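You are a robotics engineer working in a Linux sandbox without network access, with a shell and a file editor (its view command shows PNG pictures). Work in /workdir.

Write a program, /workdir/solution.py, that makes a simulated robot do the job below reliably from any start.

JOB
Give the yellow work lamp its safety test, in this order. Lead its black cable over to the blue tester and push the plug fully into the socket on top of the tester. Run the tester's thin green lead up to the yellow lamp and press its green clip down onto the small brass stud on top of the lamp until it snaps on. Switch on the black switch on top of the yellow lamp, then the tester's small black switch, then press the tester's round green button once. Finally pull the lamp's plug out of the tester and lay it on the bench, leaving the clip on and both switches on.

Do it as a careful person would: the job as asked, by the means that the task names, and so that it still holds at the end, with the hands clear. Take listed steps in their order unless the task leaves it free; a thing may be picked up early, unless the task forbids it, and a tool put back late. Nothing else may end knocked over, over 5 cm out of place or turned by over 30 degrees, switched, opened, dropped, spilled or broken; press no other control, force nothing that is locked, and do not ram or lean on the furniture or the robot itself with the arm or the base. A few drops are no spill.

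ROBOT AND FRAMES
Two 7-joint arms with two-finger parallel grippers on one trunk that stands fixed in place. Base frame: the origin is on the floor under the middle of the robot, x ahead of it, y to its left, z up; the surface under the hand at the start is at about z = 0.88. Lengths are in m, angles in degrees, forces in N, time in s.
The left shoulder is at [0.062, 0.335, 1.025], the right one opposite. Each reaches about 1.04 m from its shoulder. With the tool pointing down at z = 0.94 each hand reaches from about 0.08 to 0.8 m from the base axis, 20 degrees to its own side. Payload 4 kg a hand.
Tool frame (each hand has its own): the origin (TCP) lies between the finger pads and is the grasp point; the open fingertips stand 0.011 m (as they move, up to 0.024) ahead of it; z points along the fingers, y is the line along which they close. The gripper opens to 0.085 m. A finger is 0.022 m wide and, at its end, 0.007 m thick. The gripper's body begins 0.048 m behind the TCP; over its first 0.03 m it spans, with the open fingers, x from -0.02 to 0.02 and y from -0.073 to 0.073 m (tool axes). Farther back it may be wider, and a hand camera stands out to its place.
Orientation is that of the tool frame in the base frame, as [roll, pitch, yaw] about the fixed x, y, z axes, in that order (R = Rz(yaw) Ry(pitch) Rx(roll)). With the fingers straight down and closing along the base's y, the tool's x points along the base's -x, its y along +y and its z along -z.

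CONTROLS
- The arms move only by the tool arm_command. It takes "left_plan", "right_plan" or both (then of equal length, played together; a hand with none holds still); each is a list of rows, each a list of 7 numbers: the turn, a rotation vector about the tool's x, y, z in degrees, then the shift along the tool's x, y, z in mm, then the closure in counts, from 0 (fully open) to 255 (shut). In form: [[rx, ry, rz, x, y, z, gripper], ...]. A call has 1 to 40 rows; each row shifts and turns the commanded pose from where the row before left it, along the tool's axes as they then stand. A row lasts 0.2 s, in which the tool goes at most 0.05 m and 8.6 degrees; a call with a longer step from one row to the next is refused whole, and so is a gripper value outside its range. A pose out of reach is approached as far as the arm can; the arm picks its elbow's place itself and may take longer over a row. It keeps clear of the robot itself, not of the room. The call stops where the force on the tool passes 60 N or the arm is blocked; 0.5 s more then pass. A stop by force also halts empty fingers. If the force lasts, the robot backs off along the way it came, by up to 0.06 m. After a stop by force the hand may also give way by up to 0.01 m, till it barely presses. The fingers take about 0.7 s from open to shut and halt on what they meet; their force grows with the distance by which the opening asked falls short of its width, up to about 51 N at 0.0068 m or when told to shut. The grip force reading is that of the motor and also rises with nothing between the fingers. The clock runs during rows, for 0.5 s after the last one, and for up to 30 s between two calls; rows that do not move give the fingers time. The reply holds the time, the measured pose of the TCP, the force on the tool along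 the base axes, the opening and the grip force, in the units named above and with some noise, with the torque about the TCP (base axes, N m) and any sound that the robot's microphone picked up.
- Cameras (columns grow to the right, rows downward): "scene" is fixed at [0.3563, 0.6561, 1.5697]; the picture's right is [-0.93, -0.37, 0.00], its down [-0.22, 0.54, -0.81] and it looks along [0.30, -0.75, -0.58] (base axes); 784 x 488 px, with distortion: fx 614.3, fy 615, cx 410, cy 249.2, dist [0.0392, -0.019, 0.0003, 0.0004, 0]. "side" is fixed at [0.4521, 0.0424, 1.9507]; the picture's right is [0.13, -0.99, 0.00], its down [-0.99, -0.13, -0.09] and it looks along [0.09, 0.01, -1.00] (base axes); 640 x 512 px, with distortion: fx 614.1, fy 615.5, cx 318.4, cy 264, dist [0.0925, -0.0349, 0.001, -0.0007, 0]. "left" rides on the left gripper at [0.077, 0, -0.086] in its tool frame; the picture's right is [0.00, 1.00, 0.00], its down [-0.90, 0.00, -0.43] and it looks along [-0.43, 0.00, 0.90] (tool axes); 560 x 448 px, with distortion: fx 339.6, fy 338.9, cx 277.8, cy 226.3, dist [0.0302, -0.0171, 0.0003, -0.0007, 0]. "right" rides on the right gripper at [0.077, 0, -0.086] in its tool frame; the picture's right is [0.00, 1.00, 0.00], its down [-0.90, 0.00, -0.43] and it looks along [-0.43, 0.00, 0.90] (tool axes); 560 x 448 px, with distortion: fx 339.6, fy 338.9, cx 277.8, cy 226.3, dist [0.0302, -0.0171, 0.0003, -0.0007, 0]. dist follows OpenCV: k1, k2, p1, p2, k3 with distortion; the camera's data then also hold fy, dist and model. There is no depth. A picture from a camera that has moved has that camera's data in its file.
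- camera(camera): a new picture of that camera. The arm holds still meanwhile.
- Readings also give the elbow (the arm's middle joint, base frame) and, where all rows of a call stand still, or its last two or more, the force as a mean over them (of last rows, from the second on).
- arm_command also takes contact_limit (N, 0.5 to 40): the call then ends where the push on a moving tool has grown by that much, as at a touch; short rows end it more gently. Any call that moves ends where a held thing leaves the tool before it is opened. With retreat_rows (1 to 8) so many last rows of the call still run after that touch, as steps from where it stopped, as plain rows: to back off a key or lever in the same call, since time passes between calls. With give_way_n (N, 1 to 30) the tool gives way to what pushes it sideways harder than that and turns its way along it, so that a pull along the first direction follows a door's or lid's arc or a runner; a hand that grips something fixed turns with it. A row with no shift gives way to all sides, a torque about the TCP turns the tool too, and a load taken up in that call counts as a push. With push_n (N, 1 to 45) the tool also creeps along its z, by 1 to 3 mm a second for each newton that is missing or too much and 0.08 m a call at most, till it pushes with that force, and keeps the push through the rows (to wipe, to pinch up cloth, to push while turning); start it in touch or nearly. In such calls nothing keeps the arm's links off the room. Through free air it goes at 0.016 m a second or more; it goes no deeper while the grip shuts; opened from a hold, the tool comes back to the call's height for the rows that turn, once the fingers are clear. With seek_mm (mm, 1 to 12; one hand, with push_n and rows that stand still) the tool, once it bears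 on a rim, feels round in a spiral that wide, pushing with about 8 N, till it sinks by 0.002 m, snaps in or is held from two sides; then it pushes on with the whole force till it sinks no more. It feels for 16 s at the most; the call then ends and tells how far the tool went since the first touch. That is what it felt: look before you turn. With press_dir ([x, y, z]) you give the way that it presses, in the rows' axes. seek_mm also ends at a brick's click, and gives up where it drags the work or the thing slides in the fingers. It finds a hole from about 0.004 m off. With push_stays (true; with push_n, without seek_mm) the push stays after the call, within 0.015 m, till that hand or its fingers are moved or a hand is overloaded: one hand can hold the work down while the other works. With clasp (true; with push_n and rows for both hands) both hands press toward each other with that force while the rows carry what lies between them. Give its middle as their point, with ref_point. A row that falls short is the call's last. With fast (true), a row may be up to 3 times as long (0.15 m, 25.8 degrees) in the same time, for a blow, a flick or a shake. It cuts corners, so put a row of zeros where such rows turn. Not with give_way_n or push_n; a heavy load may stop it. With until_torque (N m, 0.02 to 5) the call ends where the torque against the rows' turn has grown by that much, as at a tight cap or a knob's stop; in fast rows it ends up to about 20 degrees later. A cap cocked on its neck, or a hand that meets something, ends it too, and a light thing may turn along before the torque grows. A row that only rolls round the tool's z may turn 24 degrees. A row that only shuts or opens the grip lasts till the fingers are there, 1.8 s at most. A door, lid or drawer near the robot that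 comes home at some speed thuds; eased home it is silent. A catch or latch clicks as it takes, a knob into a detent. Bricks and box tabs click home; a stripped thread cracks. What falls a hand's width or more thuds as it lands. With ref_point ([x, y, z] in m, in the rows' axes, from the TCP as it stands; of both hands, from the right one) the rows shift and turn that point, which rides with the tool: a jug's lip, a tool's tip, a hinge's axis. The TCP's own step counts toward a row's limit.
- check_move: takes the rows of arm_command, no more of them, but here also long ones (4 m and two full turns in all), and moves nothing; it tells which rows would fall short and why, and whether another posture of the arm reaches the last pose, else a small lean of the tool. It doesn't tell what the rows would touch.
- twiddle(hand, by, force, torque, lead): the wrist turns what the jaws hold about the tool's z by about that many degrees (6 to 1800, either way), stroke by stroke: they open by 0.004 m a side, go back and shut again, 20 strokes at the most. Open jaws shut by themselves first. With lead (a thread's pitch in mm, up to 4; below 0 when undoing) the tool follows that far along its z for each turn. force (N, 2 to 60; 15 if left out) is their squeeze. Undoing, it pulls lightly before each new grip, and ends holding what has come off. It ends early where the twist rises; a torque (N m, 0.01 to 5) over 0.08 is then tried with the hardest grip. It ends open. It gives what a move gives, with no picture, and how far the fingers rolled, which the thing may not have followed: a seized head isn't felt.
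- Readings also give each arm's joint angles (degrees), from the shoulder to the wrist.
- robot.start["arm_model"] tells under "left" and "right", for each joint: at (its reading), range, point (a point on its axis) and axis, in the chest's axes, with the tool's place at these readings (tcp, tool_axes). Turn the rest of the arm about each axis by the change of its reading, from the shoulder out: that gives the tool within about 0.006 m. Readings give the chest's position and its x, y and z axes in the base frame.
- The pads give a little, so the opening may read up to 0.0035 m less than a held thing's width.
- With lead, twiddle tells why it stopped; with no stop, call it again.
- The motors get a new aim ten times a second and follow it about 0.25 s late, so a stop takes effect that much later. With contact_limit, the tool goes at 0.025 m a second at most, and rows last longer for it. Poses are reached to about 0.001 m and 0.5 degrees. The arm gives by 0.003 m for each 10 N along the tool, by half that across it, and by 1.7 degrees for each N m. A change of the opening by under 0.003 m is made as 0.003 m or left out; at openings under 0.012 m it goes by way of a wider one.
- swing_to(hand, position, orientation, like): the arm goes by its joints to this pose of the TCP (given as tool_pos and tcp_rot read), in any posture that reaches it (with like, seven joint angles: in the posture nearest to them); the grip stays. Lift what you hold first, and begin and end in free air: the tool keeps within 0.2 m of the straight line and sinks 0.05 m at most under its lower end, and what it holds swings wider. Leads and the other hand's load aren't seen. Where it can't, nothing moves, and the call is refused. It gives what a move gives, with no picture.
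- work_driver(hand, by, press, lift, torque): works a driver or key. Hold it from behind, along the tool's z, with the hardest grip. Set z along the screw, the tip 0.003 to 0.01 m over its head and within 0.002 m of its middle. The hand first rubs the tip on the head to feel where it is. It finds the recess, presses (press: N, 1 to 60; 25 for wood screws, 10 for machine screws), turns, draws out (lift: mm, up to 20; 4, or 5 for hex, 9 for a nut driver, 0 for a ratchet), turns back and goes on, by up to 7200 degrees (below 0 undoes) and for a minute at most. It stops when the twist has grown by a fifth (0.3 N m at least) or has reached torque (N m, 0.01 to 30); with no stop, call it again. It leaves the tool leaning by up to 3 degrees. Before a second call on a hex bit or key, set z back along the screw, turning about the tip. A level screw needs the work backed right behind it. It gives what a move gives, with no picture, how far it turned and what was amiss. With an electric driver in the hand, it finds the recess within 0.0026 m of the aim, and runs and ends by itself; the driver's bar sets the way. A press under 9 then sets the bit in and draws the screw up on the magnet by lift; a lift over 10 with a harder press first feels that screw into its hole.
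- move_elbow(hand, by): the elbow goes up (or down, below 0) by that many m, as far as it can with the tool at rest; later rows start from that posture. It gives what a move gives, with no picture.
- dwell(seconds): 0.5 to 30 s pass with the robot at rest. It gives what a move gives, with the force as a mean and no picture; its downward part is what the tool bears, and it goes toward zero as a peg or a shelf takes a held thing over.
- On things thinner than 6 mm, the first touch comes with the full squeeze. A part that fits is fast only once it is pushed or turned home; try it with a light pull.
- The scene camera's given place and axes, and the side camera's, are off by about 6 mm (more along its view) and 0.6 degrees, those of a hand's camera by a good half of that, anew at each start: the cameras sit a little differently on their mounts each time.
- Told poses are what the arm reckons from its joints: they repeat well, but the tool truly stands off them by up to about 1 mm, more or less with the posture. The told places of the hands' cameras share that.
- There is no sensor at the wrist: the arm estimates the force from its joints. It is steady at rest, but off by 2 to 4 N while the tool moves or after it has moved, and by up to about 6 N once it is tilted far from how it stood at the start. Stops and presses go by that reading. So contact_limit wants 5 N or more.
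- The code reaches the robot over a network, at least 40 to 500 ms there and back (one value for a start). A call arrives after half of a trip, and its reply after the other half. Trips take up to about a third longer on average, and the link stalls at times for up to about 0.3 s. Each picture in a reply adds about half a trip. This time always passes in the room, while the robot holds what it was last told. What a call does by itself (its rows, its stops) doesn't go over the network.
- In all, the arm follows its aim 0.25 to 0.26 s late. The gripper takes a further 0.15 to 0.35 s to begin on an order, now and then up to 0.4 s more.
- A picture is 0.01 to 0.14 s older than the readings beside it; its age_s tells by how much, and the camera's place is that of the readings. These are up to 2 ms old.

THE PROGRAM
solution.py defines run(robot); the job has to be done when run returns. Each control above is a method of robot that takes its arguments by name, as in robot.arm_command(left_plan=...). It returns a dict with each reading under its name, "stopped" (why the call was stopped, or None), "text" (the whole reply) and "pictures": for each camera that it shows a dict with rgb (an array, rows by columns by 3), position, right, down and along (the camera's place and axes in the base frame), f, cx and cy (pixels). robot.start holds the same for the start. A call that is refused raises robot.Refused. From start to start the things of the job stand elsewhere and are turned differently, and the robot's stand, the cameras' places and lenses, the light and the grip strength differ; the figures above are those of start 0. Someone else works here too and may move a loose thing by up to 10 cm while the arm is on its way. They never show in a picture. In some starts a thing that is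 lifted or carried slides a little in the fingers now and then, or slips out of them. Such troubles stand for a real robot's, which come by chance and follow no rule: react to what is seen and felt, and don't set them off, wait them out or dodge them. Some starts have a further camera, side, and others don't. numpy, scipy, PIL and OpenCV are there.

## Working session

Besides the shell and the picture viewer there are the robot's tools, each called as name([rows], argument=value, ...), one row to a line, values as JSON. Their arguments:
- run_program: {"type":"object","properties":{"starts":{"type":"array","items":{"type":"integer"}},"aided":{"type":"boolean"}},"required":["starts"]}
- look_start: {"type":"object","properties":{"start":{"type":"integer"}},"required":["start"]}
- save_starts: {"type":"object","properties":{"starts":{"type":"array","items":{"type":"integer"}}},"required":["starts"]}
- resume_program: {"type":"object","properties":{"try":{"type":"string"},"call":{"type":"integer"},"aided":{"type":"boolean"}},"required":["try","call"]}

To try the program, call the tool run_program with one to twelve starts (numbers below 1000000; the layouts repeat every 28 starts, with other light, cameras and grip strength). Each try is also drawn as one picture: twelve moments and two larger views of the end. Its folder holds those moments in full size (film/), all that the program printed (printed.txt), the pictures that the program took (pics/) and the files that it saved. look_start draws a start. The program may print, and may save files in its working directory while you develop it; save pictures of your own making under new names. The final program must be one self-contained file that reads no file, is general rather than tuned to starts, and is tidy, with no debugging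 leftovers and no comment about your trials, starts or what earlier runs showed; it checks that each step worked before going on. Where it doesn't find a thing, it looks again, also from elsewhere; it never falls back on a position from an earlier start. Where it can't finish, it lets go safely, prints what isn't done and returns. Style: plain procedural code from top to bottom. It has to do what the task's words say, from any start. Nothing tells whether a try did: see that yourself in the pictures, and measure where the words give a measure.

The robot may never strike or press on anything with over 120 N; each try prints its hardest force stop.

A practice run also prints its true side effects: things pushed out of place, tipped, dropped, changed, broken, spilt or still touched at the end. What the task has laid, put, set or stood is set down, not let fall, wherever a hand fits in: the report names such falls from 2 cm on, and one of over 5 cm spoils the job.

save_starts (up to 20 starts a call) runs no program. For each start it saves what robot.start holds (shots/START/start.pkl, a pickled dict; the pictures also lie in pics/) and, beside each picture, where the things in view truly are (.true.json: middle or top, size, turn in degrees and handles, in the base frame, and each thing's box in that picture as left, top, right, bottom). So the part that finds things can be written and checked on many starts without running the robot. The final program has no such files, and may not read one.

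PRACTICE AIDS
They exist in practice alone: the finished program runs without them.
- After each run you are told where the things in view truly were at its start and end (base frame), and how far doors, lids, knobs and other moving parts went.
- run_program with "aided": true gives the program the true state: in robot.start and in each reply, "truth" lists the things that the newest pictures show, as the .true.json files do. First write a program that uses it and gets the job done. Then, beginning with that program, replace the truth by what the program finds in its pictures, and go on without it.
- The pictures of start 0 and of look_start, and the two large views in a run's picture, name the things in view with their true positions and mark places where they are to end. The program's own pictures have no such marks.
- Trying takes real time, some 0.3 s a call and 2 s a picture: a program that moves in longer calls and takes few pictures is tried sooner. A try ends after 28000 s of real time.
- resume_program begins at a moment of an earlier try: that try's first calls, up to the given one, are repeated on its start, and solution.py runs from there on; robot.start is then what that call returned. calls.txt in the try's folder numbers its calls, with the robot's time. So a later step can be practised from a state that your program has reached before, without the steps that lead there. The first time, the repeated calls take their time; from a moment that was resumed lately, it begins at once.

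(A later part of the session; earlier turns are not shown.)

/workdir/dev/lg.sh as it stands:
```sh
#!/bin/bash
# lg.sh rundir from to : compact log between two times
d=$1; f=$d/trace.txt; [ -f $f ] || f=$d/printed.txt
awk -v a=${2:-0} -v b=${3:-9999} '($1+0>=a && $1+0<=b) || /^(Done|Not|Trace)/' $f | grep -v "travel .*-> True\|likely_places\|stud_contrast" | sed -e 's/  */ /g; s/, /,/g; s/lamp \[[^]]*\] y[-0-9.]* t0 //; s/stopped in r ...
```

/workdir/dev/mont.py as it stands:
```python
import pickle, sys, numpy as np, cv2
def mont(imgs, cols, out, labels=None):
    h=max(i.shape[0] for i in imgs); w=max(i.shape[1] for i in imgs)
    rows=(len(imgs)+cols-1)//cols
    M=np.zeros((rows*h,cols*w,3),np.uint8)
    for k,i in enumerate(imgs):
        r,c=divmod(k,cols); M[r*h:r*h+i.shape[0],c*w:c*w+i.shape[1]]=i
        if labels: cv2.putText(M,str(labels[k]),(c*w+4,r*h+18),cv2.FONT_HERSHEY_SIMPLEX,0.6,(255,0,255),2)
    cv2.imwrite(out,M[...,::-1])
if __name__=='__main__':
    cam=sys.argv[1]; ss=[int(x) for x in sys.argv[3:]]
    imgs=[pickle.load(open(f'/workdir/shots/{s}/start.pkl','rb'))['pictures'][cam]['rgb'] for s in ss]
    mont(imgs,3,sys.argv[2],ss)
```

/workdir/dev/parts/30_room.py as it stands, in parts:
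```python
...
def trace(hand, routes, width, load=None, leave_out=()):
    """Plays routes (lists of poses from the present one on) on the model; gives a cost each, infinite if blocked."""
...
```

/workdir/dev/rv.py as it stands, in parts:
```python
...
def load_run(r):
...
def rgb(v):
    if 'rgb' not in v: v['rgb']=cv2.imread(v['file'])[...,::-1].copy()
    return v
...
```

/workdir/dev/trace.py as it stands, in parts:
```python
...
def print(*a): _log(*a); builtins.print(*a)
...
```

```bash
cd /workdir && for r in 019 020 021 022; do echo == $r; cut -c1-150 runs/${r}_start7/printed.txt | head -34; done; W=200 dev/lg.sh runs/016_start7 60 100 | grep -A9 "push_plug_home left" | head -14
```

```text
== 019
start 67.9 [0.5391, -0.1949, 1.0076] [179.4, -40.6, 0.3] [74.2, 44.8, 26.5, 63.2, 19.0, 53.4, -67.1] F [-2.0, 3.8, 22.2] T [-0.17, 0.27, -0.04] w 0.03
push 25 [-0.3  0.6  0. ] 69.9 [0.5391, -0.1949, 1.0075] [179.3, -40.7, 0.3] [74.3, 44.8, 26.5, 63.4, 19.1, 53.2, -67.2] F [-2.4, 4.3, 24.2] T [-0.15, 
push 25 [-0.4  0.6  0. ] 71.9 [0.5391, -0.1948, 1.0074] [179.1, -40.7, 0.4] [74.3, 44.7, 26.6, 63.6, 19.1, 52.9, -67.3] F [-2.0, 3.0, 23.9] T [-0.21, 
push 32 [-0.3  0.4  0. ] 73.9 [0.5389, -0.1947, 1.0071] [179.0, -41.0, 0.5] [74.5, 44.7, 26.8, 64.0, 19.3, 52.5, -67.7] F [-3.7, 3.9, 32.0] T [-0.1, 0
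push 32 [-0.6  0.6  0. ] 75.9 [0.5387, -0.1946, 1.0069] [178.8, -41.2, 0.6] [74.7, 44.6, 26.9, 64.4, 19.5, 52.1, -67.9] F [-1.8, 2.0, 31.4] T [-0.15, 
push 38 [-0.3  0.3  0. ] 77.9 [0.5387, -0.1946, 1.0067] [178.7, -41.3, 0.7] [74.8, 44.6, 27.1, 64.6, 19.6, 51.9, -68.2] F [-3.0, 3.0, 37.2] T [-0.03, 
push 38 [-0.4  0.4  0. ] 80.0 [0.5386, -0.1946, 1.0066] [178.7, -41.5, 0.7] [75.0, 44.6, 27.2, 64.7, 19.7, 51.7, -68.4] F [-1.3, 2.3, 37.0] T [-0.03, 
push 45 [-0.2  0.3  0. ] 82.0 [0.5385, -0.1947, 1.0061] [178.3, -42.0, 1.0] [75.4, 44.5, 27.6, 65.5, 20.1, 50.8, -69.1] F [-0.8, 2.1, 44.4] T [0.02, 0
push 45 [-0.1  0.3  0. ] 84.0 [0.5385, -0.1947, 1.006] [178.3, -42.0, 1.0] [75.4, 44.5, 27.6, 65.6, 20.1, 50.7, -69.1] F [-0.8, 2.2, 44.5] T [0.03, 0.
push 45 [-0.1  0.3  0. ] 86.0 [0.5385, -0.1947, 1.006] [178.3, -42.0, 0.9] [75.4, 44.5, 27.6, 65.5, 20.1, 50.8, -69.1] F [-0.7, 2.0, 44.3] T [0.04, 0.
push 2 [0. 0. 0.] 88.0 [0.5397, -0.1949, 1.0064] [179.2, -40.5, 0.2] [74.1, 44.7, 26.4, 63.6, 19.0, 52.9, -67.1] F [7.6, -6.8, 1.3] T [-0.54, -0.02, 0
[{'name': 'yellow task lamp plug', 'centre': [0.55, -0.195, 0.984], 'size': [0.036, 0.04, 0.045], 'yaw': -90.0, 'tilt': 1, 'foot_top_z': [0.961, 1.007
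== 020
start 100.4 [0.5495, -0.1943, 1.0302] [-180.0, -0.3, 0.3] [2.2, 30.1, -23.0, 71.7, 11.6, 80.2, -24.0] F [-6.2, -4.0, 25.4] T [0.36, 0.11, -0.08] w 0.0
push 25 [-0.9 -0.6  0. ] 102.4 [0.5492, -0.1944, 1.0302] [-179.9, -0.5, 0.4] [2.0, 29.9, -23.1, 72.0, 11.5, 79.9, -23.9] F [-4.0, -2.6, 24.6] T [0.37,
push 25 [-0.6 -0.4  0. ] 104.4 [0.549, -0.1946, 1.0302] [-179.9, -0.5, 0.4] [2.0, 29.8, -23.1, 72.2, 11.5, 79.7, -23.9] F [-3.4, -2.8, 24.3] T [0.39, 
push 32 [-0.5 -0.4  0. ] 106.5 [0.5486, -0.1948, 1.0301] [-179.8, -0.9, 0.4] [1.8, 29.4, -23.1, 72.8, 11.4, 79.1, -23.9] F [-3.0, -2.0, 32.2] T [0.33,
push 32 [-0.4 -0.3  0. ] 108.5 [0.5486, -0.1948, 1.0301] [-179.8, -0.9, 0.4] [1.8, 29.4, -23.1, 72.8, 11.4, 79.1, -23.9] F [-3.2, -2.1, 32.1] T [0.32,
push 38 [-0.5 -0.3  0. ] 110.5 [0.5486, -0.1953, 1.0289] [-179.7, -1.1, 0.4] [1.7, 29.3, -23.1, 73.2, 11.4, 78.6, -23.7] F [-2.3, -2.3, 38.3] T [0.36,
push 38 [-0.3 -0.3  0. ] 112.5 [0.5486, -0.1954, 1.0289] [-179.7, -1.1, 0.4] [1.7, 29.3, -23.1, 73.2, 11.4, 78.6, -23.7] F [-1.8, -2.0, 36.8] T [0.35,
push 45 [-0.3 -0.3  0. ] 114.5 [0.5485, -0.1954, 1.0288] [-179.7, -1.2, 0.4] [1.7, 29.2, -23.0, 73.4, 11.3, 78.4, -23.7] F [-3.5, -3.0, 46.2] T [0.35,
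push 45 [-0.5 -0.4  0. ] 116.5 [0.5483, -0.1955, 1.0288] [-179.6, -1.3, 0.4] [1.7, 29.1, -23.0, 73.6, 11.3, 78.2, -23.7] F [-1.3, -2.7, 44.4] T [0.37,
push 45 [-0.2 -0.4  0. ] 118.5 [0.5483, -0.1956, 1.0288] [-179.5, -1.4, 0.4] [1.6, 29.0, -23.0, 73.7, 11.2, 78.0, -23.7] F [-0.9, -1.3, 44.1] T [0.38,
push 2 [0. 0. 0.] 120.5 [0.5466, -0.197, 1.0291] [-179.9, -0.2, 0.3] [1.9, 29.4, -22.7, 72.8, 11.1, 79.6, -23.5] F [0.9, -0.2, 2.4] T [0.38, -0.15, 0.
[{'name': 'yellow task lamp plug', 'centre': [0.55, -0.195, 0.983], 'size': [0.036, 0.04, 0.045], 'yaw': -90.0, 'tilt': 2, 'foot_top_z': [0.959, 1.006
== 021
start [0.5391, -0.1949, 1.0076] [179.4, -40.6, 0.3] F [-2.0, 3.8, 22.2] T [-0.17, 0.27, -0.04] None []
push 45  [0.5395, -0.1949, 1.0062] [178.9, -41.5, 0.7] F [-7.5, 8.0, 45.0] T [0.17, 0.2, 0.06] None []
[([0.55, -0.195, 0.984], 1, [0.961, 1.007])]
push 45 0 1 [0.5393, -0.1961, 1.0052] [-178.0, -41.6, -1.5] F [-8.3, 7.3, 44.5] T [-0.18, -0.05, 0.0] None []
push 45 0 -1 [0.5394, -0.1955, 1.0051] [-179.6, -41.7, -0.1] F [-7.0, 4.6, 45.0] T [0.84, 0.31, 0.25] None []
push 45 0 -1 [0.5394, -0.1945, 1.0055] [177.7, -41.5, 1.7] F [-6.7, 3.6, 44.0] T [1.37, 0.1, 0.43] None []
push 45 0 1 [0.5394, -0.1951, 1.0053] [179.1, -41.7, 0.7] F [-8.0, 6.0, 44.3] T [0.38, 0.21, 0.21] None []
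[([0.55, -0.195, 0.983], 1, [0.961, 1.006])]
push 45 1 1 [0.5403, -0.195, 1.0057] [179.2, -39.9, 0.3] F [-7.1, 6.5, 44.8] T [0.38, -0.61, 0.05] None []
push 45 1 -1 [0.5395, -0.1951, 1.0054] [179.5, -41.5, 0.3] F [-6.1, 6.3, 44.5] T [0.39, 0.2, 0.09] None []
push 45 1 -1 [0.5384, -0.1953, 1.0045] [180.0, -43.9, 0.1] F [-6.7, 7.3, 44.6] T [0.42, 0.64, 0.0] None []
push 45 1 1 [0.5392, -0.1955, 1.0048] [179.9, -42.4, 0.2] F [-5.8, 6.4, 44.7] T [0.67, -0.06, 0.44] None []
[([0.55, -0.195, 0.983], 1, [0.96, 1.006])]
push 45 3 1 [0.5394, -0.1955, 1.0048] [179.9, -42.2, 0.2] F [-10.8, 8.7, 44.3] T [0.6, -0.03, 0.41] None []
push 45 3 -1 [0.5393, -0.1955, 1.0048] [179.8, -42.4, 0.3] F [-5.9, 6.4, 44.7] T [0.62, -0.05, 0.46] None []
push 45 3 -1 [0.5392, -0.1954, 1.0048] [179.8, -42.5, 0.4] F [-0.5, 3.8, 43.9] T [0.69, -0.16, 0.47] None []
push 45 3 1 [0.5393, -0.1954, 1.0048] [179.7, -42.2, 0.4] F [-5.8, 6.4, 44.6] T [0.65, -0.1, 0.46] None []
[([0.55, -0.195, 0.983], 1, [0.96, 1.006])]
push 45 4 1 [0.5393, -0.1953, 1.0048] [179.6, -42.3, 0.4] F [-3.6, 1.6, 44.2] T [0.67, -0.1, 0.56] None []
push 45 4 -1 [0.5394, -0.1954, 1.0048] [179.6, -42.2, 0.5] F [-5.8, 6.4, 44.7] T [0.63, -0.06, 0.48] None []
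push 45 4 -1 [0.5394, -0.1954, 1.0048] [179.7, -42.2, 0.5] F [-8.1, 11.4, 45.0] T [0.54, -0.06, 0.37] None []
push 45 4 1 [0.5394, -0.1954, 1.0048] [179.7, -42.2, 0.4] F [-5.8, 6.5, 44.6] T [0.63, -0.06, 0.46] None []
[([0.55, -0.195, 0.983], 1, [0.96, 1.006])]
push 45 2 1 [0.5395, -0.1957, 1.0047] [-179.9, -42.4, 1.4] F [-6.0, 9.6, 44.9] T [0.63, -0.29, -1.4] None []
push 45 2 -1 [0.5395, -0.1955, 1.0047] [-180.0, -42.2, 0.7] F [-4.6, 5.1, 45.0] T [0.77, 0.01, 0.5] None []
push 45 2 -1 [0.5389, -0.195, 1.0047] [179.8, -42.3, -1.5] F [-5.2, 2.5, 44.8] T [0.84, -0.19, 1.65] None []
push 45 2 1 [0.5394, -0.1953, 1.0048] [179.7, -41.8, -0.3] F [-5.9, 5.9, 44.3] T [0.63, -0.04, -0.03] None []
[([0.55, -0.195, 0.983], 1, [0.961, 1.006])]
push 2  [0.5399, -0.1955, 1.0052] [-179.6, -40.8, -0.8] F [1.0, -2.1, 4.1] T [0.05, -0.34, 0.12] None []
[([0.55, -0.195, 0.984], 2, [0.96, 1.007])]
== 022
start [0.5495, -0.1943, 1.0302] [-180.0, -0.3, 0.3] F [-6.2, -4.0, 25.4] T [0.36, 0.11, -0.08] None []
push 45  [0.5494, -0.1948, 1.0288] [-180.0, -0.6, 0.3] F [-8.8, -5.7, 45.5] T [0.13, 0.66, 0.0] None []
[([0.55, -0.195, 0.982], 1, [0.959, 1.005])]
push 45 0 1 [0.5494, -0.1959, 1.0289] [-176.8, -0.6, 0.2] F [-8.6, -7.3, 44.4] T [0.13, 0.59, -0.05] None []
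push 45 0 -1 [0.5495, -0.1948, 1.0289] [-179.7, -0.4, 0.3] F [-7.9, -6.2, 44.6] T [0.25, 0.54, 0.02] None []
push 45 0 -1 [0.5494, -0.1938, 1.0288] [177.5, -0.7, 0.4] F [-7.9, -4.6, 45.8] T [0.24, 0.68, 0.16] None []
push 45 0 1 [0.5495, -0.1947, 1.0289] [180.0, -0.8, 0.3] F [-8.2, -6.0, 43.7] T [0.21, 0.82, 0.1] None []
[([0.55, -0.195, 0.982], 1, [0.959, 1.005])]
push 45 1 1 [0.5506, -0.1948, 1.0285] [-179.9, 1.5, 0.3] F [-5.9, -6.4, 44.9] T [0.24, 0.15, 0.05] None []
push 45 1 -1 [0.5495, -0.1949, 1.0287] [-179.6, -0.6, 0.3] F [-7.8, -6.8, 45.9] T [0.3, 0.61, 0.06] None []
push 45 1 -1 [0.5485, -0.195, 1.0293] [-180.0, -3.6, 0.3] F [-10.2, -6.3, 44.6] T [0.21, 0.56, -0.03] None []
push 45 1 1 [0.5494, -0.1949, 1.0288] [-179.6, -0.7, 0.3] F [-8.2, -6.1, 46.1] T [0.12, 0.49, -0.01] None []
[([0.55, -0.195, 0.982], 1, [0.959, 1.005])]
push 45 3 1 [0.5497, -0.1949, 1.0288] [-179.7, -0.2, 0.3] F [-12.5, -6.0, 45.7] T [0.13, 0.61, -0.12] None []
push 45 3 -1 [0.5495, -0.195, 1.0288] [-179.6, -0.7, 0.3] F [-8.0, -5.7, 44.7] T [0.13, 0.59, -0.1] None []
push 45 3 -1 [0.5489, -0.1953, 1.0287] [-179.7, -1.1, 0.4] F [-4.2, -6.8, 46.1] T [0.15, 0.5, -0.04] None []
push 45 3 1 [0.5493, -0.1952, 1.0286] [-179.7, -0.5, 0.3] F [-9.5, -7.1, 45.1] T [0.13, 0.62, -0.14] None []
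[([0.55, -0.195, 0.982], 2, [0.959, 1.005])]
push 45 4 1 [0.5493, -0.1952, 1.0287] [-179.9, -0.6, 0.3] F [-8.4, -9.4, 45.3] T [0.09, 0.59, -0.09] None []
push 45 4 -1 [0.5493, -0.1952, 1.0287] [-179.7, -0.7, 0.3] F [-8.0, -7.0, 44.9] T [0.13, 0.57, -0.12] None []
push 45 4 -1 [0.5493, -0.1954, 1.0286] [-179.4, -0.6, 0.4] F [-9.0, -3.4, 44.6] T [0.22, 0.58, -0.2] None []
push 45 4 1 [0.5493, -0.1953, 1.0287] [-179.7, -0.7, 0.3] F [-8.0, -6.9, 45.0] T [0.15, 0.58, -0.16] None []
[([0.55, -0.195, 0.982], 2, [0.959, 1.005])]
push 45 2 1 [0.5493, -0.1946, 1.0286] [-179.8, -0.6, 3.9] F [-7.5, -5.1, 44.7] T [0.15, 0.57, -0.21] None []
push 45 2 -1 [0.5496, -0.1951, 1.0286] [-179.8, -0.6, 0.6] F [-7.3, -5.7, 44.4] T [0.12, 0.53, 0.17] None []
push 45 2 -1 [0.5496, -0.1956, 1.0285] [-179.9, -0.9, -3.3] F [-8.4, -6.4, 45.9] T [0.03, 0.51, 0.25] None []
push 45 2 1 [0.5498, -0.1951, 1.0284] [-179.6, -0.7, -0.1] F [-7.9, -5.7, 44.2] T [-0.03, 0.46, -0.04] None []
[([0.55, -0.195, 0.982], 2, [0.959, 1.005])]
push 2  [0.5502, -0.1949, 1.029] [-179.7, -0.1, 0.2] F [-0.7, -1.8, 3.0] T [0.03, -0.18, 0.09] None []
[([0.55, -0.195, 0.982], 2, [0.959, 1.005])]
 72.9 push_plug_home left
 75.3 #37 arm_c L 14 {'contact_limit': 8} [540.4,-194.6,1020.7] [179.7,25.4,-178.8] q [52,50,-16,40,35,80,115] F [1.5,-2,2] w 0.0364 ['STOP 9 (left hand)
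 77.3 #38 arm_c L 7 {'push_n': 25} [540,-194.5,1020.5] [-179.8,26.3,-178.4] q [52,50,-16,42,36,78,114] F [-0.9,0,23.9] w 0.0364 
 79.8 #39 arm_c L 7 {'push_n': 45} [540.9,-194.4,1020] [-179.2,27.2,-177.8] q [52,49,-15,44,36,76,112] F [1.9,-2.5,2.4] w 0.036 ['STOP 7 (left hand): the arm was blocked; the comma']
 81.5 #40 arm_c L 5 {'push_n': 2} [540.9,-194.4,1021] [-179.2,27.2,-177.7] q [52,49,-15,44,36,76,112] F [2,-2.6,1.6] w 0.036 
 82.9 #41 arm_c L 1 [540.9,-194.4,1020.9] [-179.1,27.2,-177.7] q [52,49,-15,44,36,76,112] F [2,-2.7,1.7] w 0.0544 
 84.7 #42 arm_c L 6 [520.6,-195.4,1076.2] [-179.2,27.2,-177.7] q [54,47,-15,37,36,84,115] F [-0.3,-1.4,0] w 0.054 
 84.7 push_plug_home -> True
 84.7 insert_plug -> True cpu 0.9
 84.7 #43 pic left plug [0.527,-0.195,1.049] y-48.0 t28 lamp [0.55,0.272,0.967] y169.0 t0
```

```bash
cd /workdir && python3 -c "
from PIL import Image
ims=[Image.open(f'runs/017_start7/pics/{n}.png') for n in ('052_left','053_right','073_left','074_right')]
W=Image.new('RGB',(1120,896))
for i,im in enumerate(ims): W.paste(im,((i%2)*560,(i//2)*448))
W.save('/tmp/a.png')"
```

```text
(no output)
```

View /tmp/a.png

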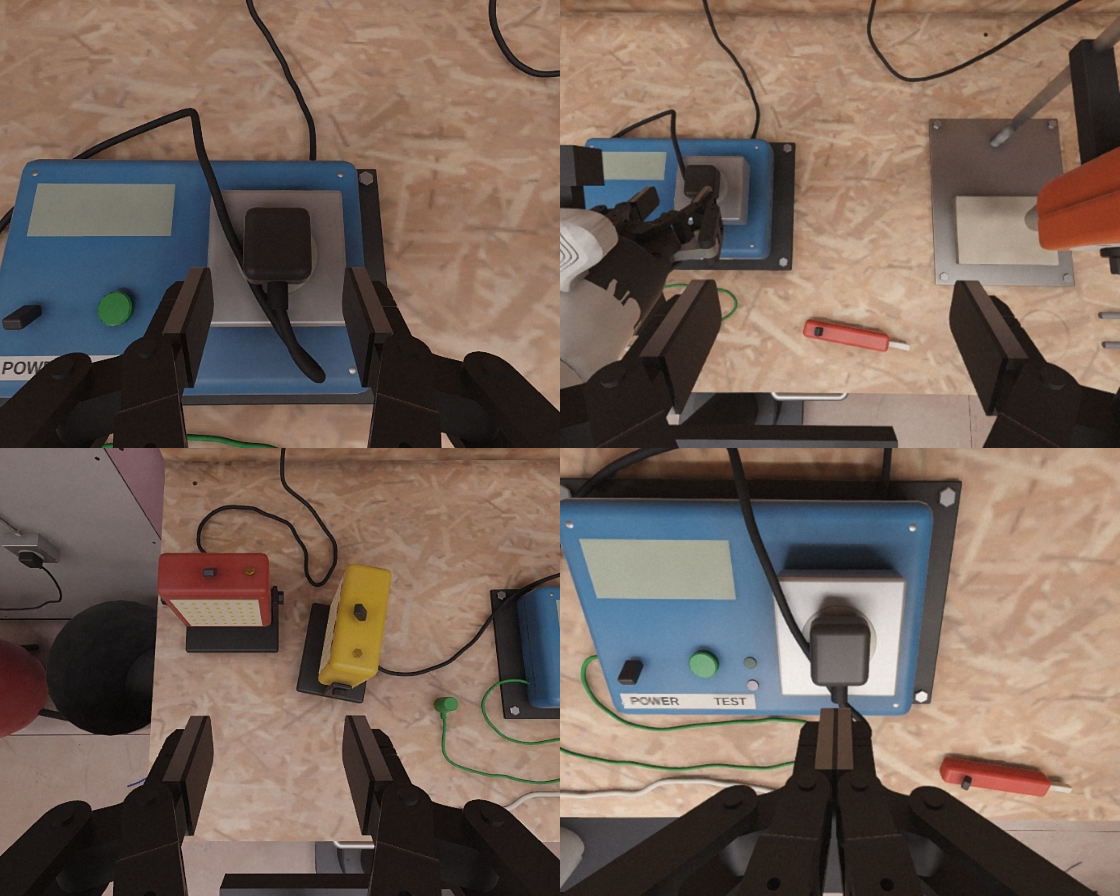

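```bash
cd /workdir && for r in runs/01[23678]_start*; do python3 - "$r" <<'EOF'
import sys,re
r=sys.argv[1]
try: L=open(r+'/trace.txt').read().split('\n')
except: sys.exit()
out=[]; first=None
for i,l in enumerate(L):
    m=re.search(r'plug \[(.*?)\] y(\S+) t(\d+)',l)
    if m and first is None: first=m.group(0)
    if 'insert_plug -> True' in l:
        for k in L[i+1:i+3]:
            m=re.search(r'(#\d+) pic (\w+) plug \[(.*?)\] y(\S+) t(\d+)',k)
            if m: out.append(f'{m.group(1)} z{m.group(3).split(",")[2]} y{m.group(4)} t{m.group(5)}'); break
print(r[5:], first, '|', ' ; '.join(out))
EOF
done; cat dev/rv.py
```

```text
013_start1 plug [0.926, 0.038, 0.902] y-175.0 t1 | #53 z 0.983 y90.0 t2
013_start13 plug [0.706, -0.009, 0.901] y52.0 t18 | #44 z 0.979 y90.0 t1
013_start15 plug [0.796, 0.187, 0.902] y-40.0 t1 | 
013_start18 plug [0.904, -0.046, 0.902] y156.0 t17 | #54 z 0.979 y90.0 t1
013_start19 plug [0.792, 0.241, 0.902] y73.0 t8 | #42 z 0.979 y90.0 t1
013_start20 plug [0.742, 0.139, 0.898] y-145.0 t70 | 
013_start21 plug [0.813, -0.071, 0.902] y161.0 t12 | #40 z 0.979 y90.0 t1
013_start23 plug [0.782, -0.098, 0.902] y-144.0 t8 | #74 z 0.979 y-90.0 t1
013_start26 plug [0.735, 0.128, 0.902] y-115.0 t2 | #44 z 0.983 y90.0 t1
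013_start27 plug [0.865, 0.073, 0.902] y24.0 t7 | #46 z 0.98 y90.0 t0
013_start3 plug [0.685, 0.065, 0.902] y-36.0 t1 | #46 z 0.98 y-90.0 t1
013_start8 plug [0.879, 0.124, 0.902] y178.0 t17 | #43 z 0.982 y90.0 t2
016_start1 plug [0.926, 0.038, 0.902] y-175.0 t1 | #78 z 0.983 y90.0 t2
016_start15 plug [0.796, 0.187, 0.902] y-40.0 t1 | #94 z 0.982 y-90.0 t2
016_start19 plug [0.792, 0.241, 0.902] y73.0 t8 | #42 z 0.979 y90.0 t0
016_start2 plug [0.744, 0.128, 0.902] y169.0 t3 | #43 z 0.98 y90.0 t1
016_start20 plug [0.742, 0.139, 0.898] y-145.0 t70 | 
016_start3 plug [0.685, 0.065, 0.902] y-36.0 t1 | #44 z 0.979 y-90.0 t0
016_start4 plug [0.752, 0.047, 0.902] y173.0 t1 | 
016_start5 plug [0.786, -0.051, 0.902] y-103.0 t2 | #41 z 0.979 y-90.0 t0
016_start6 plug [0.901, 0.158, 0.901] y-162.0 t20 | #43 z 0.979 y90.0 t0
016_start7 plug [0.822, 0.161, 0.902] y-116.0 t0 | #43 z 1.049 y-48.0 t28
016_start8 plug [0.879, 0.124, 0.902] y178.0 t17 | #53 z 0.98 y90.0 t1
016_start9 plug [0.708, 0.065, 0.9] y81.0 t27 | #41 z 0.979 y90.0 t0
017_start10 plug [0.792, -0.186, 0.9] y-58.0 t27 | #47 z 0.983 y90.0 t2
017_start11 plug [0.918, -0.083, 0.902] y-173.0 t2 | #45 z 0.984 y-90.0 t2
017_start12 plug [0.788, 0.187, 0.902] y7.0 t2 | #41 z 0.979 y90.0 t0
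017_start14 plug [0.794, -0.053, 0.902] y81.0 t16 | #43 z 0.979 y90.0 t1
017_start16 plug [0.748, 0.105, 0.902] y11.0 t0 | #41 z 0.98 y90.0 t1
017_start19 plug [0.792, 0.241, 0.902] y73.0 t8 | #43 z 0.979 y90.0 t1
017_start20 plug [0.742, 0.139, 0.898] y-145.0 t70 | 
017_start22 plug [0.833, -0.133, 0.902] y-99.0 t1 | #43 z 0.979 y-90.0 t0
017_start24 plug [0.875, -0.052, 0.902] y-24.0 t7 | #42 z 0.979 y90.0 t1
017_start25 plug [0.9, -0.088, 0.902] y-109.0 t0 | #44 z 0.979 y-90.0 t0
017_start4 plug [0.752, 0.047, 0.902] y173.0 t1 | #57 z 0.979 y90.0 t1
017_start7 plug [0.822, 0.161, 0.902] y-116.0 t0 | #41 z 0.984 y-90.0 t1
018_start19 plug [0.792, 0.241, 0.902] y73.0 t8 | #63 z 0.979 y90.0 t1
018_start20 plug [0.742, 0.139, 0.898] y-145.0 t70 | #293 z 0.979 y90.0 t1
018_start4 plug [0.752, 0.047, 0.902] y173.0 t1 | #70 z 0.979 y90.0 t0
"""python3 dev/rv.py RUN out.png id id ...   (ids = #numbers of the trace)"""
import sys,glob,cv2,os,pickle
sys.path.insert(0,'/workdir/dev')
from mont import mont
def rundir(r):
    return r if os.path.isdir(str(r)) else glob.glob(f'/workdir/runs/{int(r):03d}_*')[0]
def load_run(r):
    d=rundir(r); D=pickle.load(open(f'{d}/views.pkl','rb'))
    fs=[f for f in sorted(glob.glob(f'{d}/pics/*.png')) if not os.path.basename(f).startswith('000')]
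    fs=fs[len(fs)-len(D['views']):]
    V={}
    for v,f in zip(D['views'],fs):
        assert v['camera'] in f,(v['id'],f)
        v['file']=f; V[v['id']]=v
    return V,D['known']
def rgb(v):
    if 'rgb' not in v: v['rgb']=cv2.imread(v['file'])[...,::-1].copy()
    return v
if __name__=='__main__':
    V,_=load_run(sys.argv[1]); ids=[int(a) for a in sys.argv[3:]] or list(V)
    cols=2 if len(ids)<=4 else 3 if len(ids)<=9 else 4
    mont([rgb(V[i])['rgb'] for i in ids],cols,sys.argv[2],[f"{i} {V[i]['camera']}" for i in ids])
```

```bash
cd /workdir && python3 - <<'EOF'
import sys; sys.path.insert(0,'dev')
from rv import *
L=[('017_start10',47),('017_start10',48),('017_start11',45),('016_start15',94),('016_start3',44),('016_start5',41),('017_start22',43),('017_start25',44),('013_start23',74),('013_start26',44),('016_start1',78),('013_start8',43)]
ims=[];labs=[]
for r,i in L:
    V,K=load_run('runs/'+r)
    # choose the nearer of the two views
    ims.append(cv2.resize(rgb(V[i])['rgb'] if r=='017_start10' else rgb(V[i+1] if V[i+1]['tool'][2,3]<V[i]['tool'][2,3] else V[i])['rgb'],(400,320))); labs.append(r)
mont(ims,4,'/tmp/a.png',labs)
EOF
```

```text
(no output)
```

View /tmp/a.png

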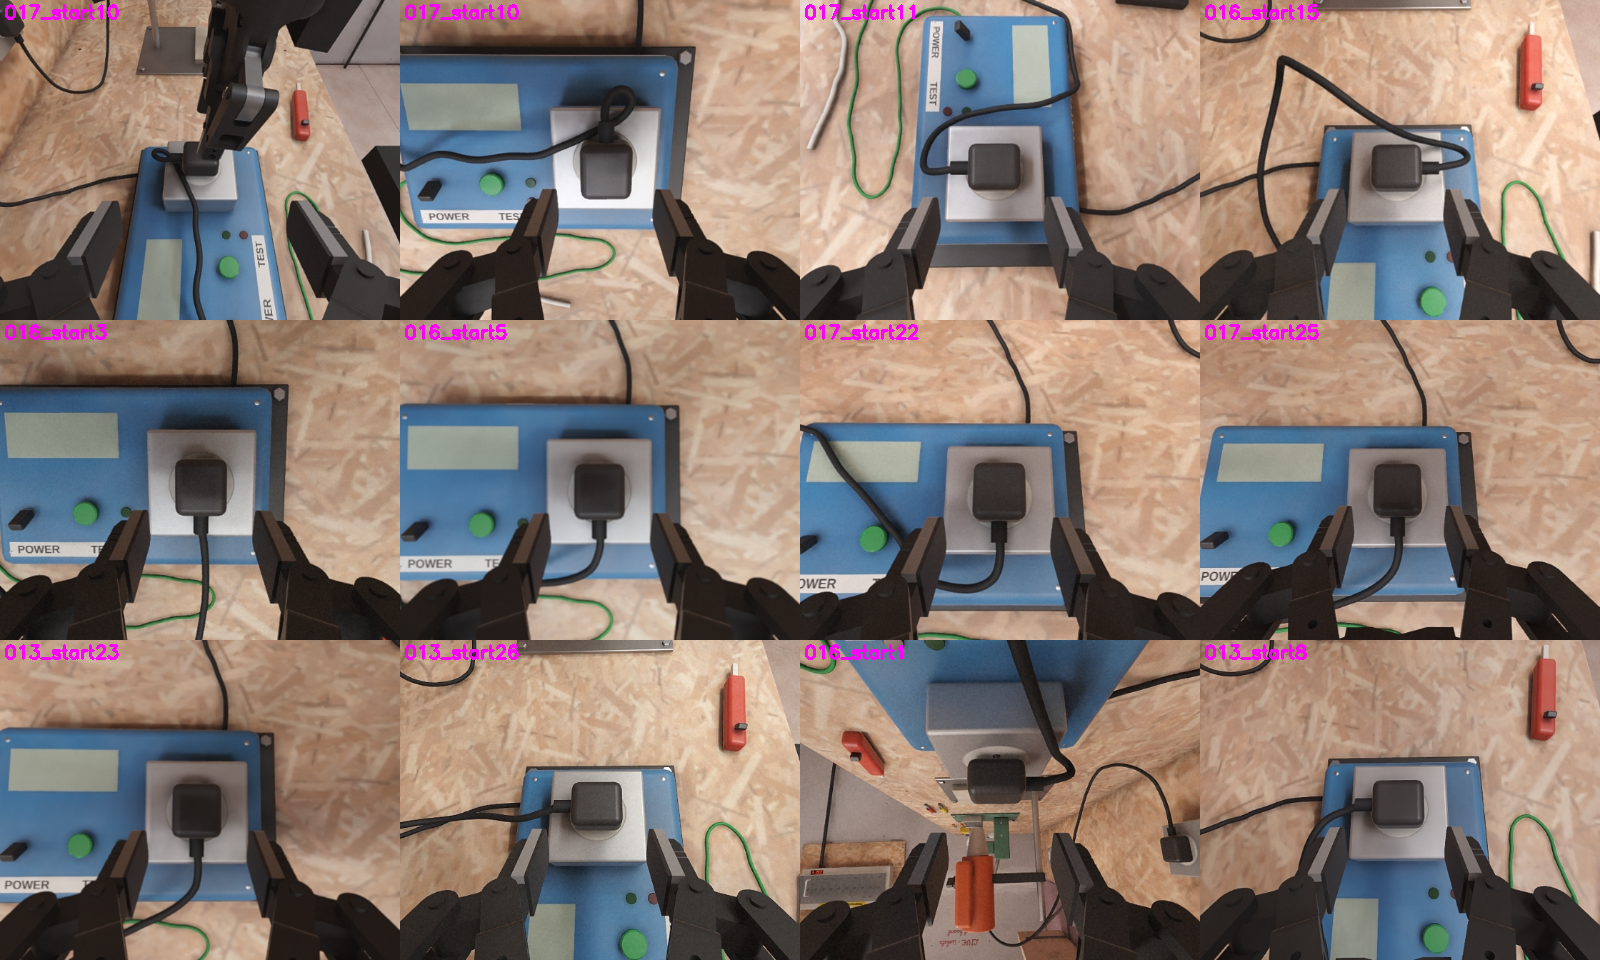

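```bash
cd /workdir && python3 - <<'EOF'
import sys; sys.path.insert(0,'dev')
from rv import *
ims=[];labs=[]
for r in ('018_start4','018_start19','018_start20'):
    V,K=load_run('runs/'+r)
    ids=sorted(V)
    hv=[i for i in ids if i>17 and V[i]['camera'] in('left','right')][:3]
    print(r,ids[:16],hv)
    for i in hv: ims.append(rgb(V[i])['rgb']); labs.append(f'{r} {i}')
mont(ims,3,'/tmp/a.png',labs)
EOF
```

```text
018_start4 [4, 5, 7, 8, 10, 11, 13, 14, 16, 17, 21, 23, 27, 34, 36, 38] [21, 23, 27]
018_start19 [4, 5, 7, 8, 10, 11, 13, 14, 16, 17, 20, 23, 26, 30, 31, 33] [20, 23, 26]
018_start20 [4, 5, 7, 8, 10, 11, 13, 14, 16, 17, 21, 24, 30, 37, 40, 45] [21, 24, 30]
```

View /tmp/a.png

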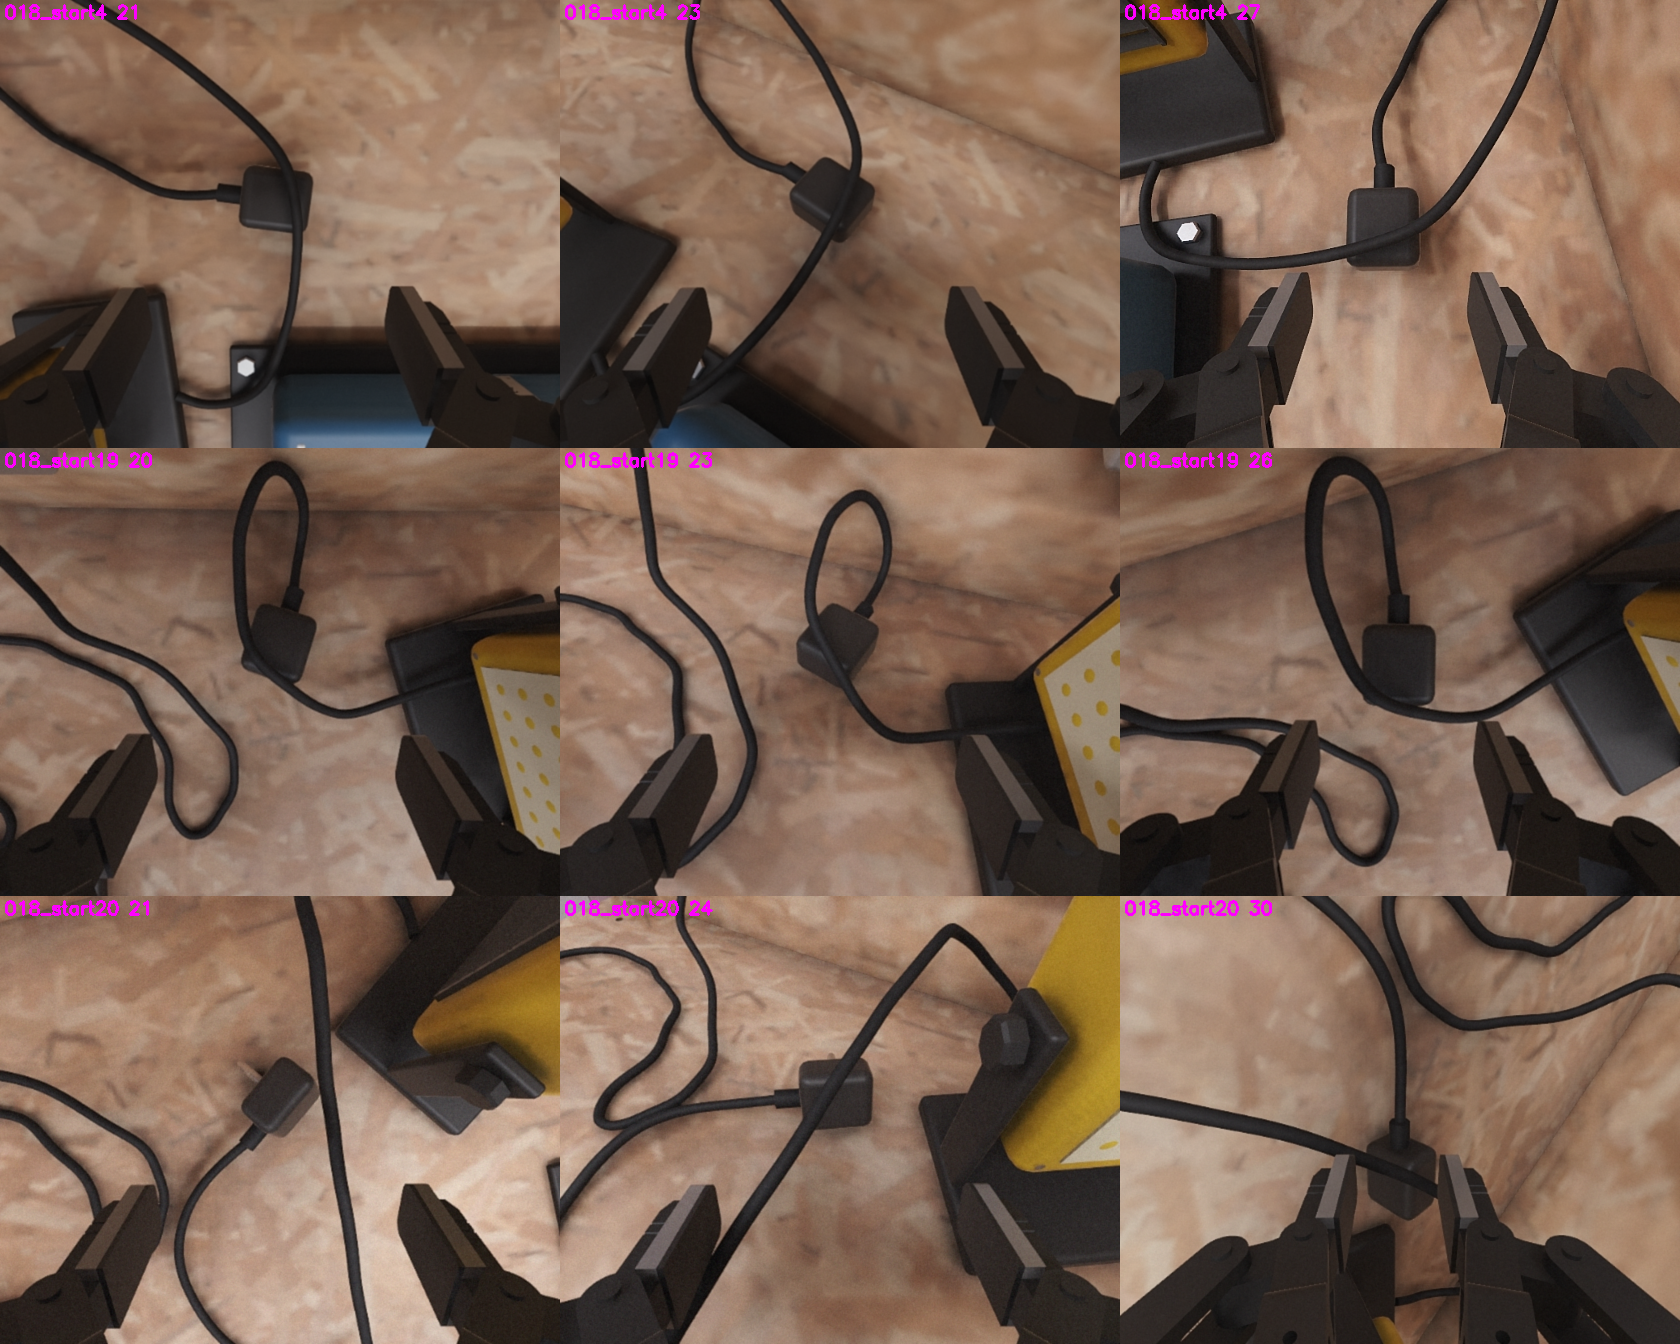

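```bash
cd /workdir && grep -n "unplug" runs/017_start19/trace.txt | head -2; awk '/ unplug/{f=1} f' runs/017_start19/trace.txt | grep -v "fit \|travel \|socket_is\|likely\|move_ \|swing" | cut -c1-190 | head -44
```

```text
232: 222.2  unplug
281: 261.8  unplug -> True cpu 5.1
 222.2  unplug
 222.2    take_hold plug ()
 222.2      plan_carry plug () -> ((right,[[0.0, 2.2, 12.5] [180.0, -10.0, -90.0]],0.036),(right,[[0.0, 4.9, 13.4] [180.0, -20.0, -90.0]],0.036),(right,[[0.0, 11.2, 12.5] [180.0, -10.0, -90.
 225.6      #105 arm_c R 5  [537.2, -193.7, 1054.6] [179.7, -9.9, -0.1] q [5, 20, -18, 82, 11, 70, -25] F [-0.4, -0.7, 0.6] w 0.0581 
 234.3      close_on right plug [[0.0, 2.2, 12.5] [180.0, -10.0, -90.0]] 0.036
 234.3        #111 pic right plug [0.55, -0.195, 0.979] y90.0 t0 lamp [0.721, 0.061, 0.967] y-140.0 t0 clip [0.691, 0.035, 1.071] y-115.0 t0
 238.2        #112 arm_c R 13 {'contact_limit': 12} [546.4, -193.6, 1003.0] [-180.0, -9.8, -0.2] q [57, 32, 64, 89, -31, 68, 10] F [-1.2, -0.4, 6.2] w 0.0583 
 239.9        #113 arm_c R 1  [545.8, -195.0, 1000.5] [179.8, -9.6, -0.3] q [57, 32, 65, 89, -31, 68, 11] F [-4.5, -1.6, 0.8] w 0.036 
 239.9      close_on -> True
 239.9    take_hold -> right cpu 1.2
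 239.9    pull_plug right
 242.7      #114 arm_c R 10  [547.4, -192.9, 1025.0] [179.9, -10.0, -0.2] q [57, 31, 65, 86, -30, 71, 10] F [-0.3, 1.3, -1.5] w 0.036 ['heard: pop']
 244.4      #115 arm_c R 5  [547.3, -193.2, 1056.2] [179.9, -9.9, -0.2] q [57, 30, 66, 82, -28, 76, 8] F [-1.0, 3.0, -3.1] w 0.036 
 244.4    pull_plug -> True
 244.4    #116 pic right plug [0.552, -0.193, 1.034] y90.0 t1 lamp [0.721, 0.061, 0.967] y-140.0 t0 clip [0.691, 0.035, 1.071] y-115.0 t0
 244.4    check_hold right plug (v116)
 244.4    check_hold -> None
 244.4    lay_down right plug
 244.4      best_goal right plug (([[448.9, 96.1, 910.2] [0.0, 0.0, 0.0]],3.792),([[448.9, 96.1, 910.2] [0.0, 0.0, 45.0]],3.089),([[448.9, 96.1, 910.2] [0.0, 0.0, 90.0]],2.667)..48) -> [[698
 248.9      #117 arm_c R 14  [696.8, -85.9, 942.9] [179.8, -8.5, 44.8] q [34, 55, 46, 47, -42, 82, 42] F [-0.3, 0.6, 0.0] w 0.036 
 253.5      #119 arm_c R 17 {'contact_limit': 6} [697.6, -86.0, 924.5] [179.8, -8.4, 44.7] q [27, 52, 21, 48, -21, 74, 34] F [-1.2, 0.2, 0.6] w 0.036 ['stopped in row 10 (right hand): the fo
 254.9      #120 arm_c R 1  [697.6, -86.1, 924.6] [179.8, -8.4, 44.8] q [27, 52, 21, 48, -21, 74, 34] F [-0.9, 0.2, 0.3] w 0.0576 
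 256.9      #121 arm_c R 6  [692.6, -91.5, 983.7] [179.8, -8.4, 44.8] q [26, 50, 21, 42, -20, 82, 33] F [-1.6, 0.3, -2.4] w 0.0576 
 256.9    lay_down -> True
 258.7    #122 arm_c R 4  [668.2, -114.4, 1004.1] [-180.0, -20.1, 44.8] q [24, 36, 18, 68, -24, 62, 42] F [1.0, 0.4, -0.6] w 0.0852 
 258.7    #123 pic right plug [0.651, -0.072, 0.954] y-158.0 t68 lamp [0.721, 0.061, 0.967] y-140.0 t0 clip [0.691, 0.035, 1.071] y-115.0 t0
 261.8    #124 arm_c R 7  [677.2, -164.6, 970.1] [-179.9, -50.2, 74.8] q [-17, 45, -19, 77, -44, 57, 103] F [1.6, 0.6, -1.3] w 0.0852 
 261.8    ELBOW OFF 0.031 predicted [-11, 44, -9, 77, -51, 61, 107]
 261.8    #125 pic right plug [0.657, -0.133, 0.929] y-173.0 t85 lamp [0.721, 0.061, 0.967] y-140.0 t0 clip [0.691, 0.035, 1.071] y-115.0 t0
 261.8    pose_in (v123,v125) plug [0.66, -0.165, 0.96] -> ([[657.0, -162.1, 966.2] [54.1, -16.5, -87.8]],0.237) cpu 0.9
 261.8    pose_in (v123,v125) plug [0.725, -0.015, 0.96] -> ([[731.3, 6.2, 940.7] [40.0, -0.2, -138.1]],0.185) cpu 0.8
 261.8    pose_in (v123,v125) plug [0.655, -0.135, 0.911] -> ([[650.4, -141.4, 933.3] [5.3, 17.0, -179.3]],0.197) cpu 0.9
 261.8  unplug -> True cpu 5.1
Done: unplug the lamp and lay the plug on the bench
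 261.8  still_set
 268.1    #126 arm_c R 9  [506.8, -76.9, 1073.2] [179.9, -20.0, 74.8] q [13, 19, -9, 82, -14, 68, 57] F [1.8, 0.1, 1.0] w 0.0852 
 268.1    #127 pic right plug [0.616, -0.077, 0.957] y-144.0 t45 lamp [0.721, 0.061, 0.967] y-140.0 t0 clip [0.691, 0.035, 1.071] y-115.0 t0
 272.4    #128 arm_c R 13  [418.4, -361.3, 1268.8] [-179.6, -35.1, 0.0] q [-7, -16, 2, 89, -5, 72, 9] F [-0.8, -0.3, 0.3] w 0.0852 
 272.4    check_lamp left
 276.4      #129 arm_c L 13  [659.5, 60.6, 1155.2] [-180.0, -30.2, 0.3] q [31, 29, -1, 55, 17, 70, -34] F [0.5, 1.5, 2.5] w 0.0223 
 276.4      #130 pic left plug [0.616, -0.077, 0.957] y-144.0 t45 lamp [0.721, 0.061, 0.967] y-140.0 t0 clip [0.691, 0.035, 1.071] y-115.0 t0
 276.4    check_lamp -> v130
 276.4    clip_is_on v130 -> True
 276.4    switch_is_on v130 [[721.7, 60.7, 1051.0] [-0.0, -0.0, -139.7]] -> True
```

```bash
cd /workdir && python3 dev/rv.py runs/017_start19 /tmp/a.png 111 116 123 125 127 130
```

```text
(no output)
```

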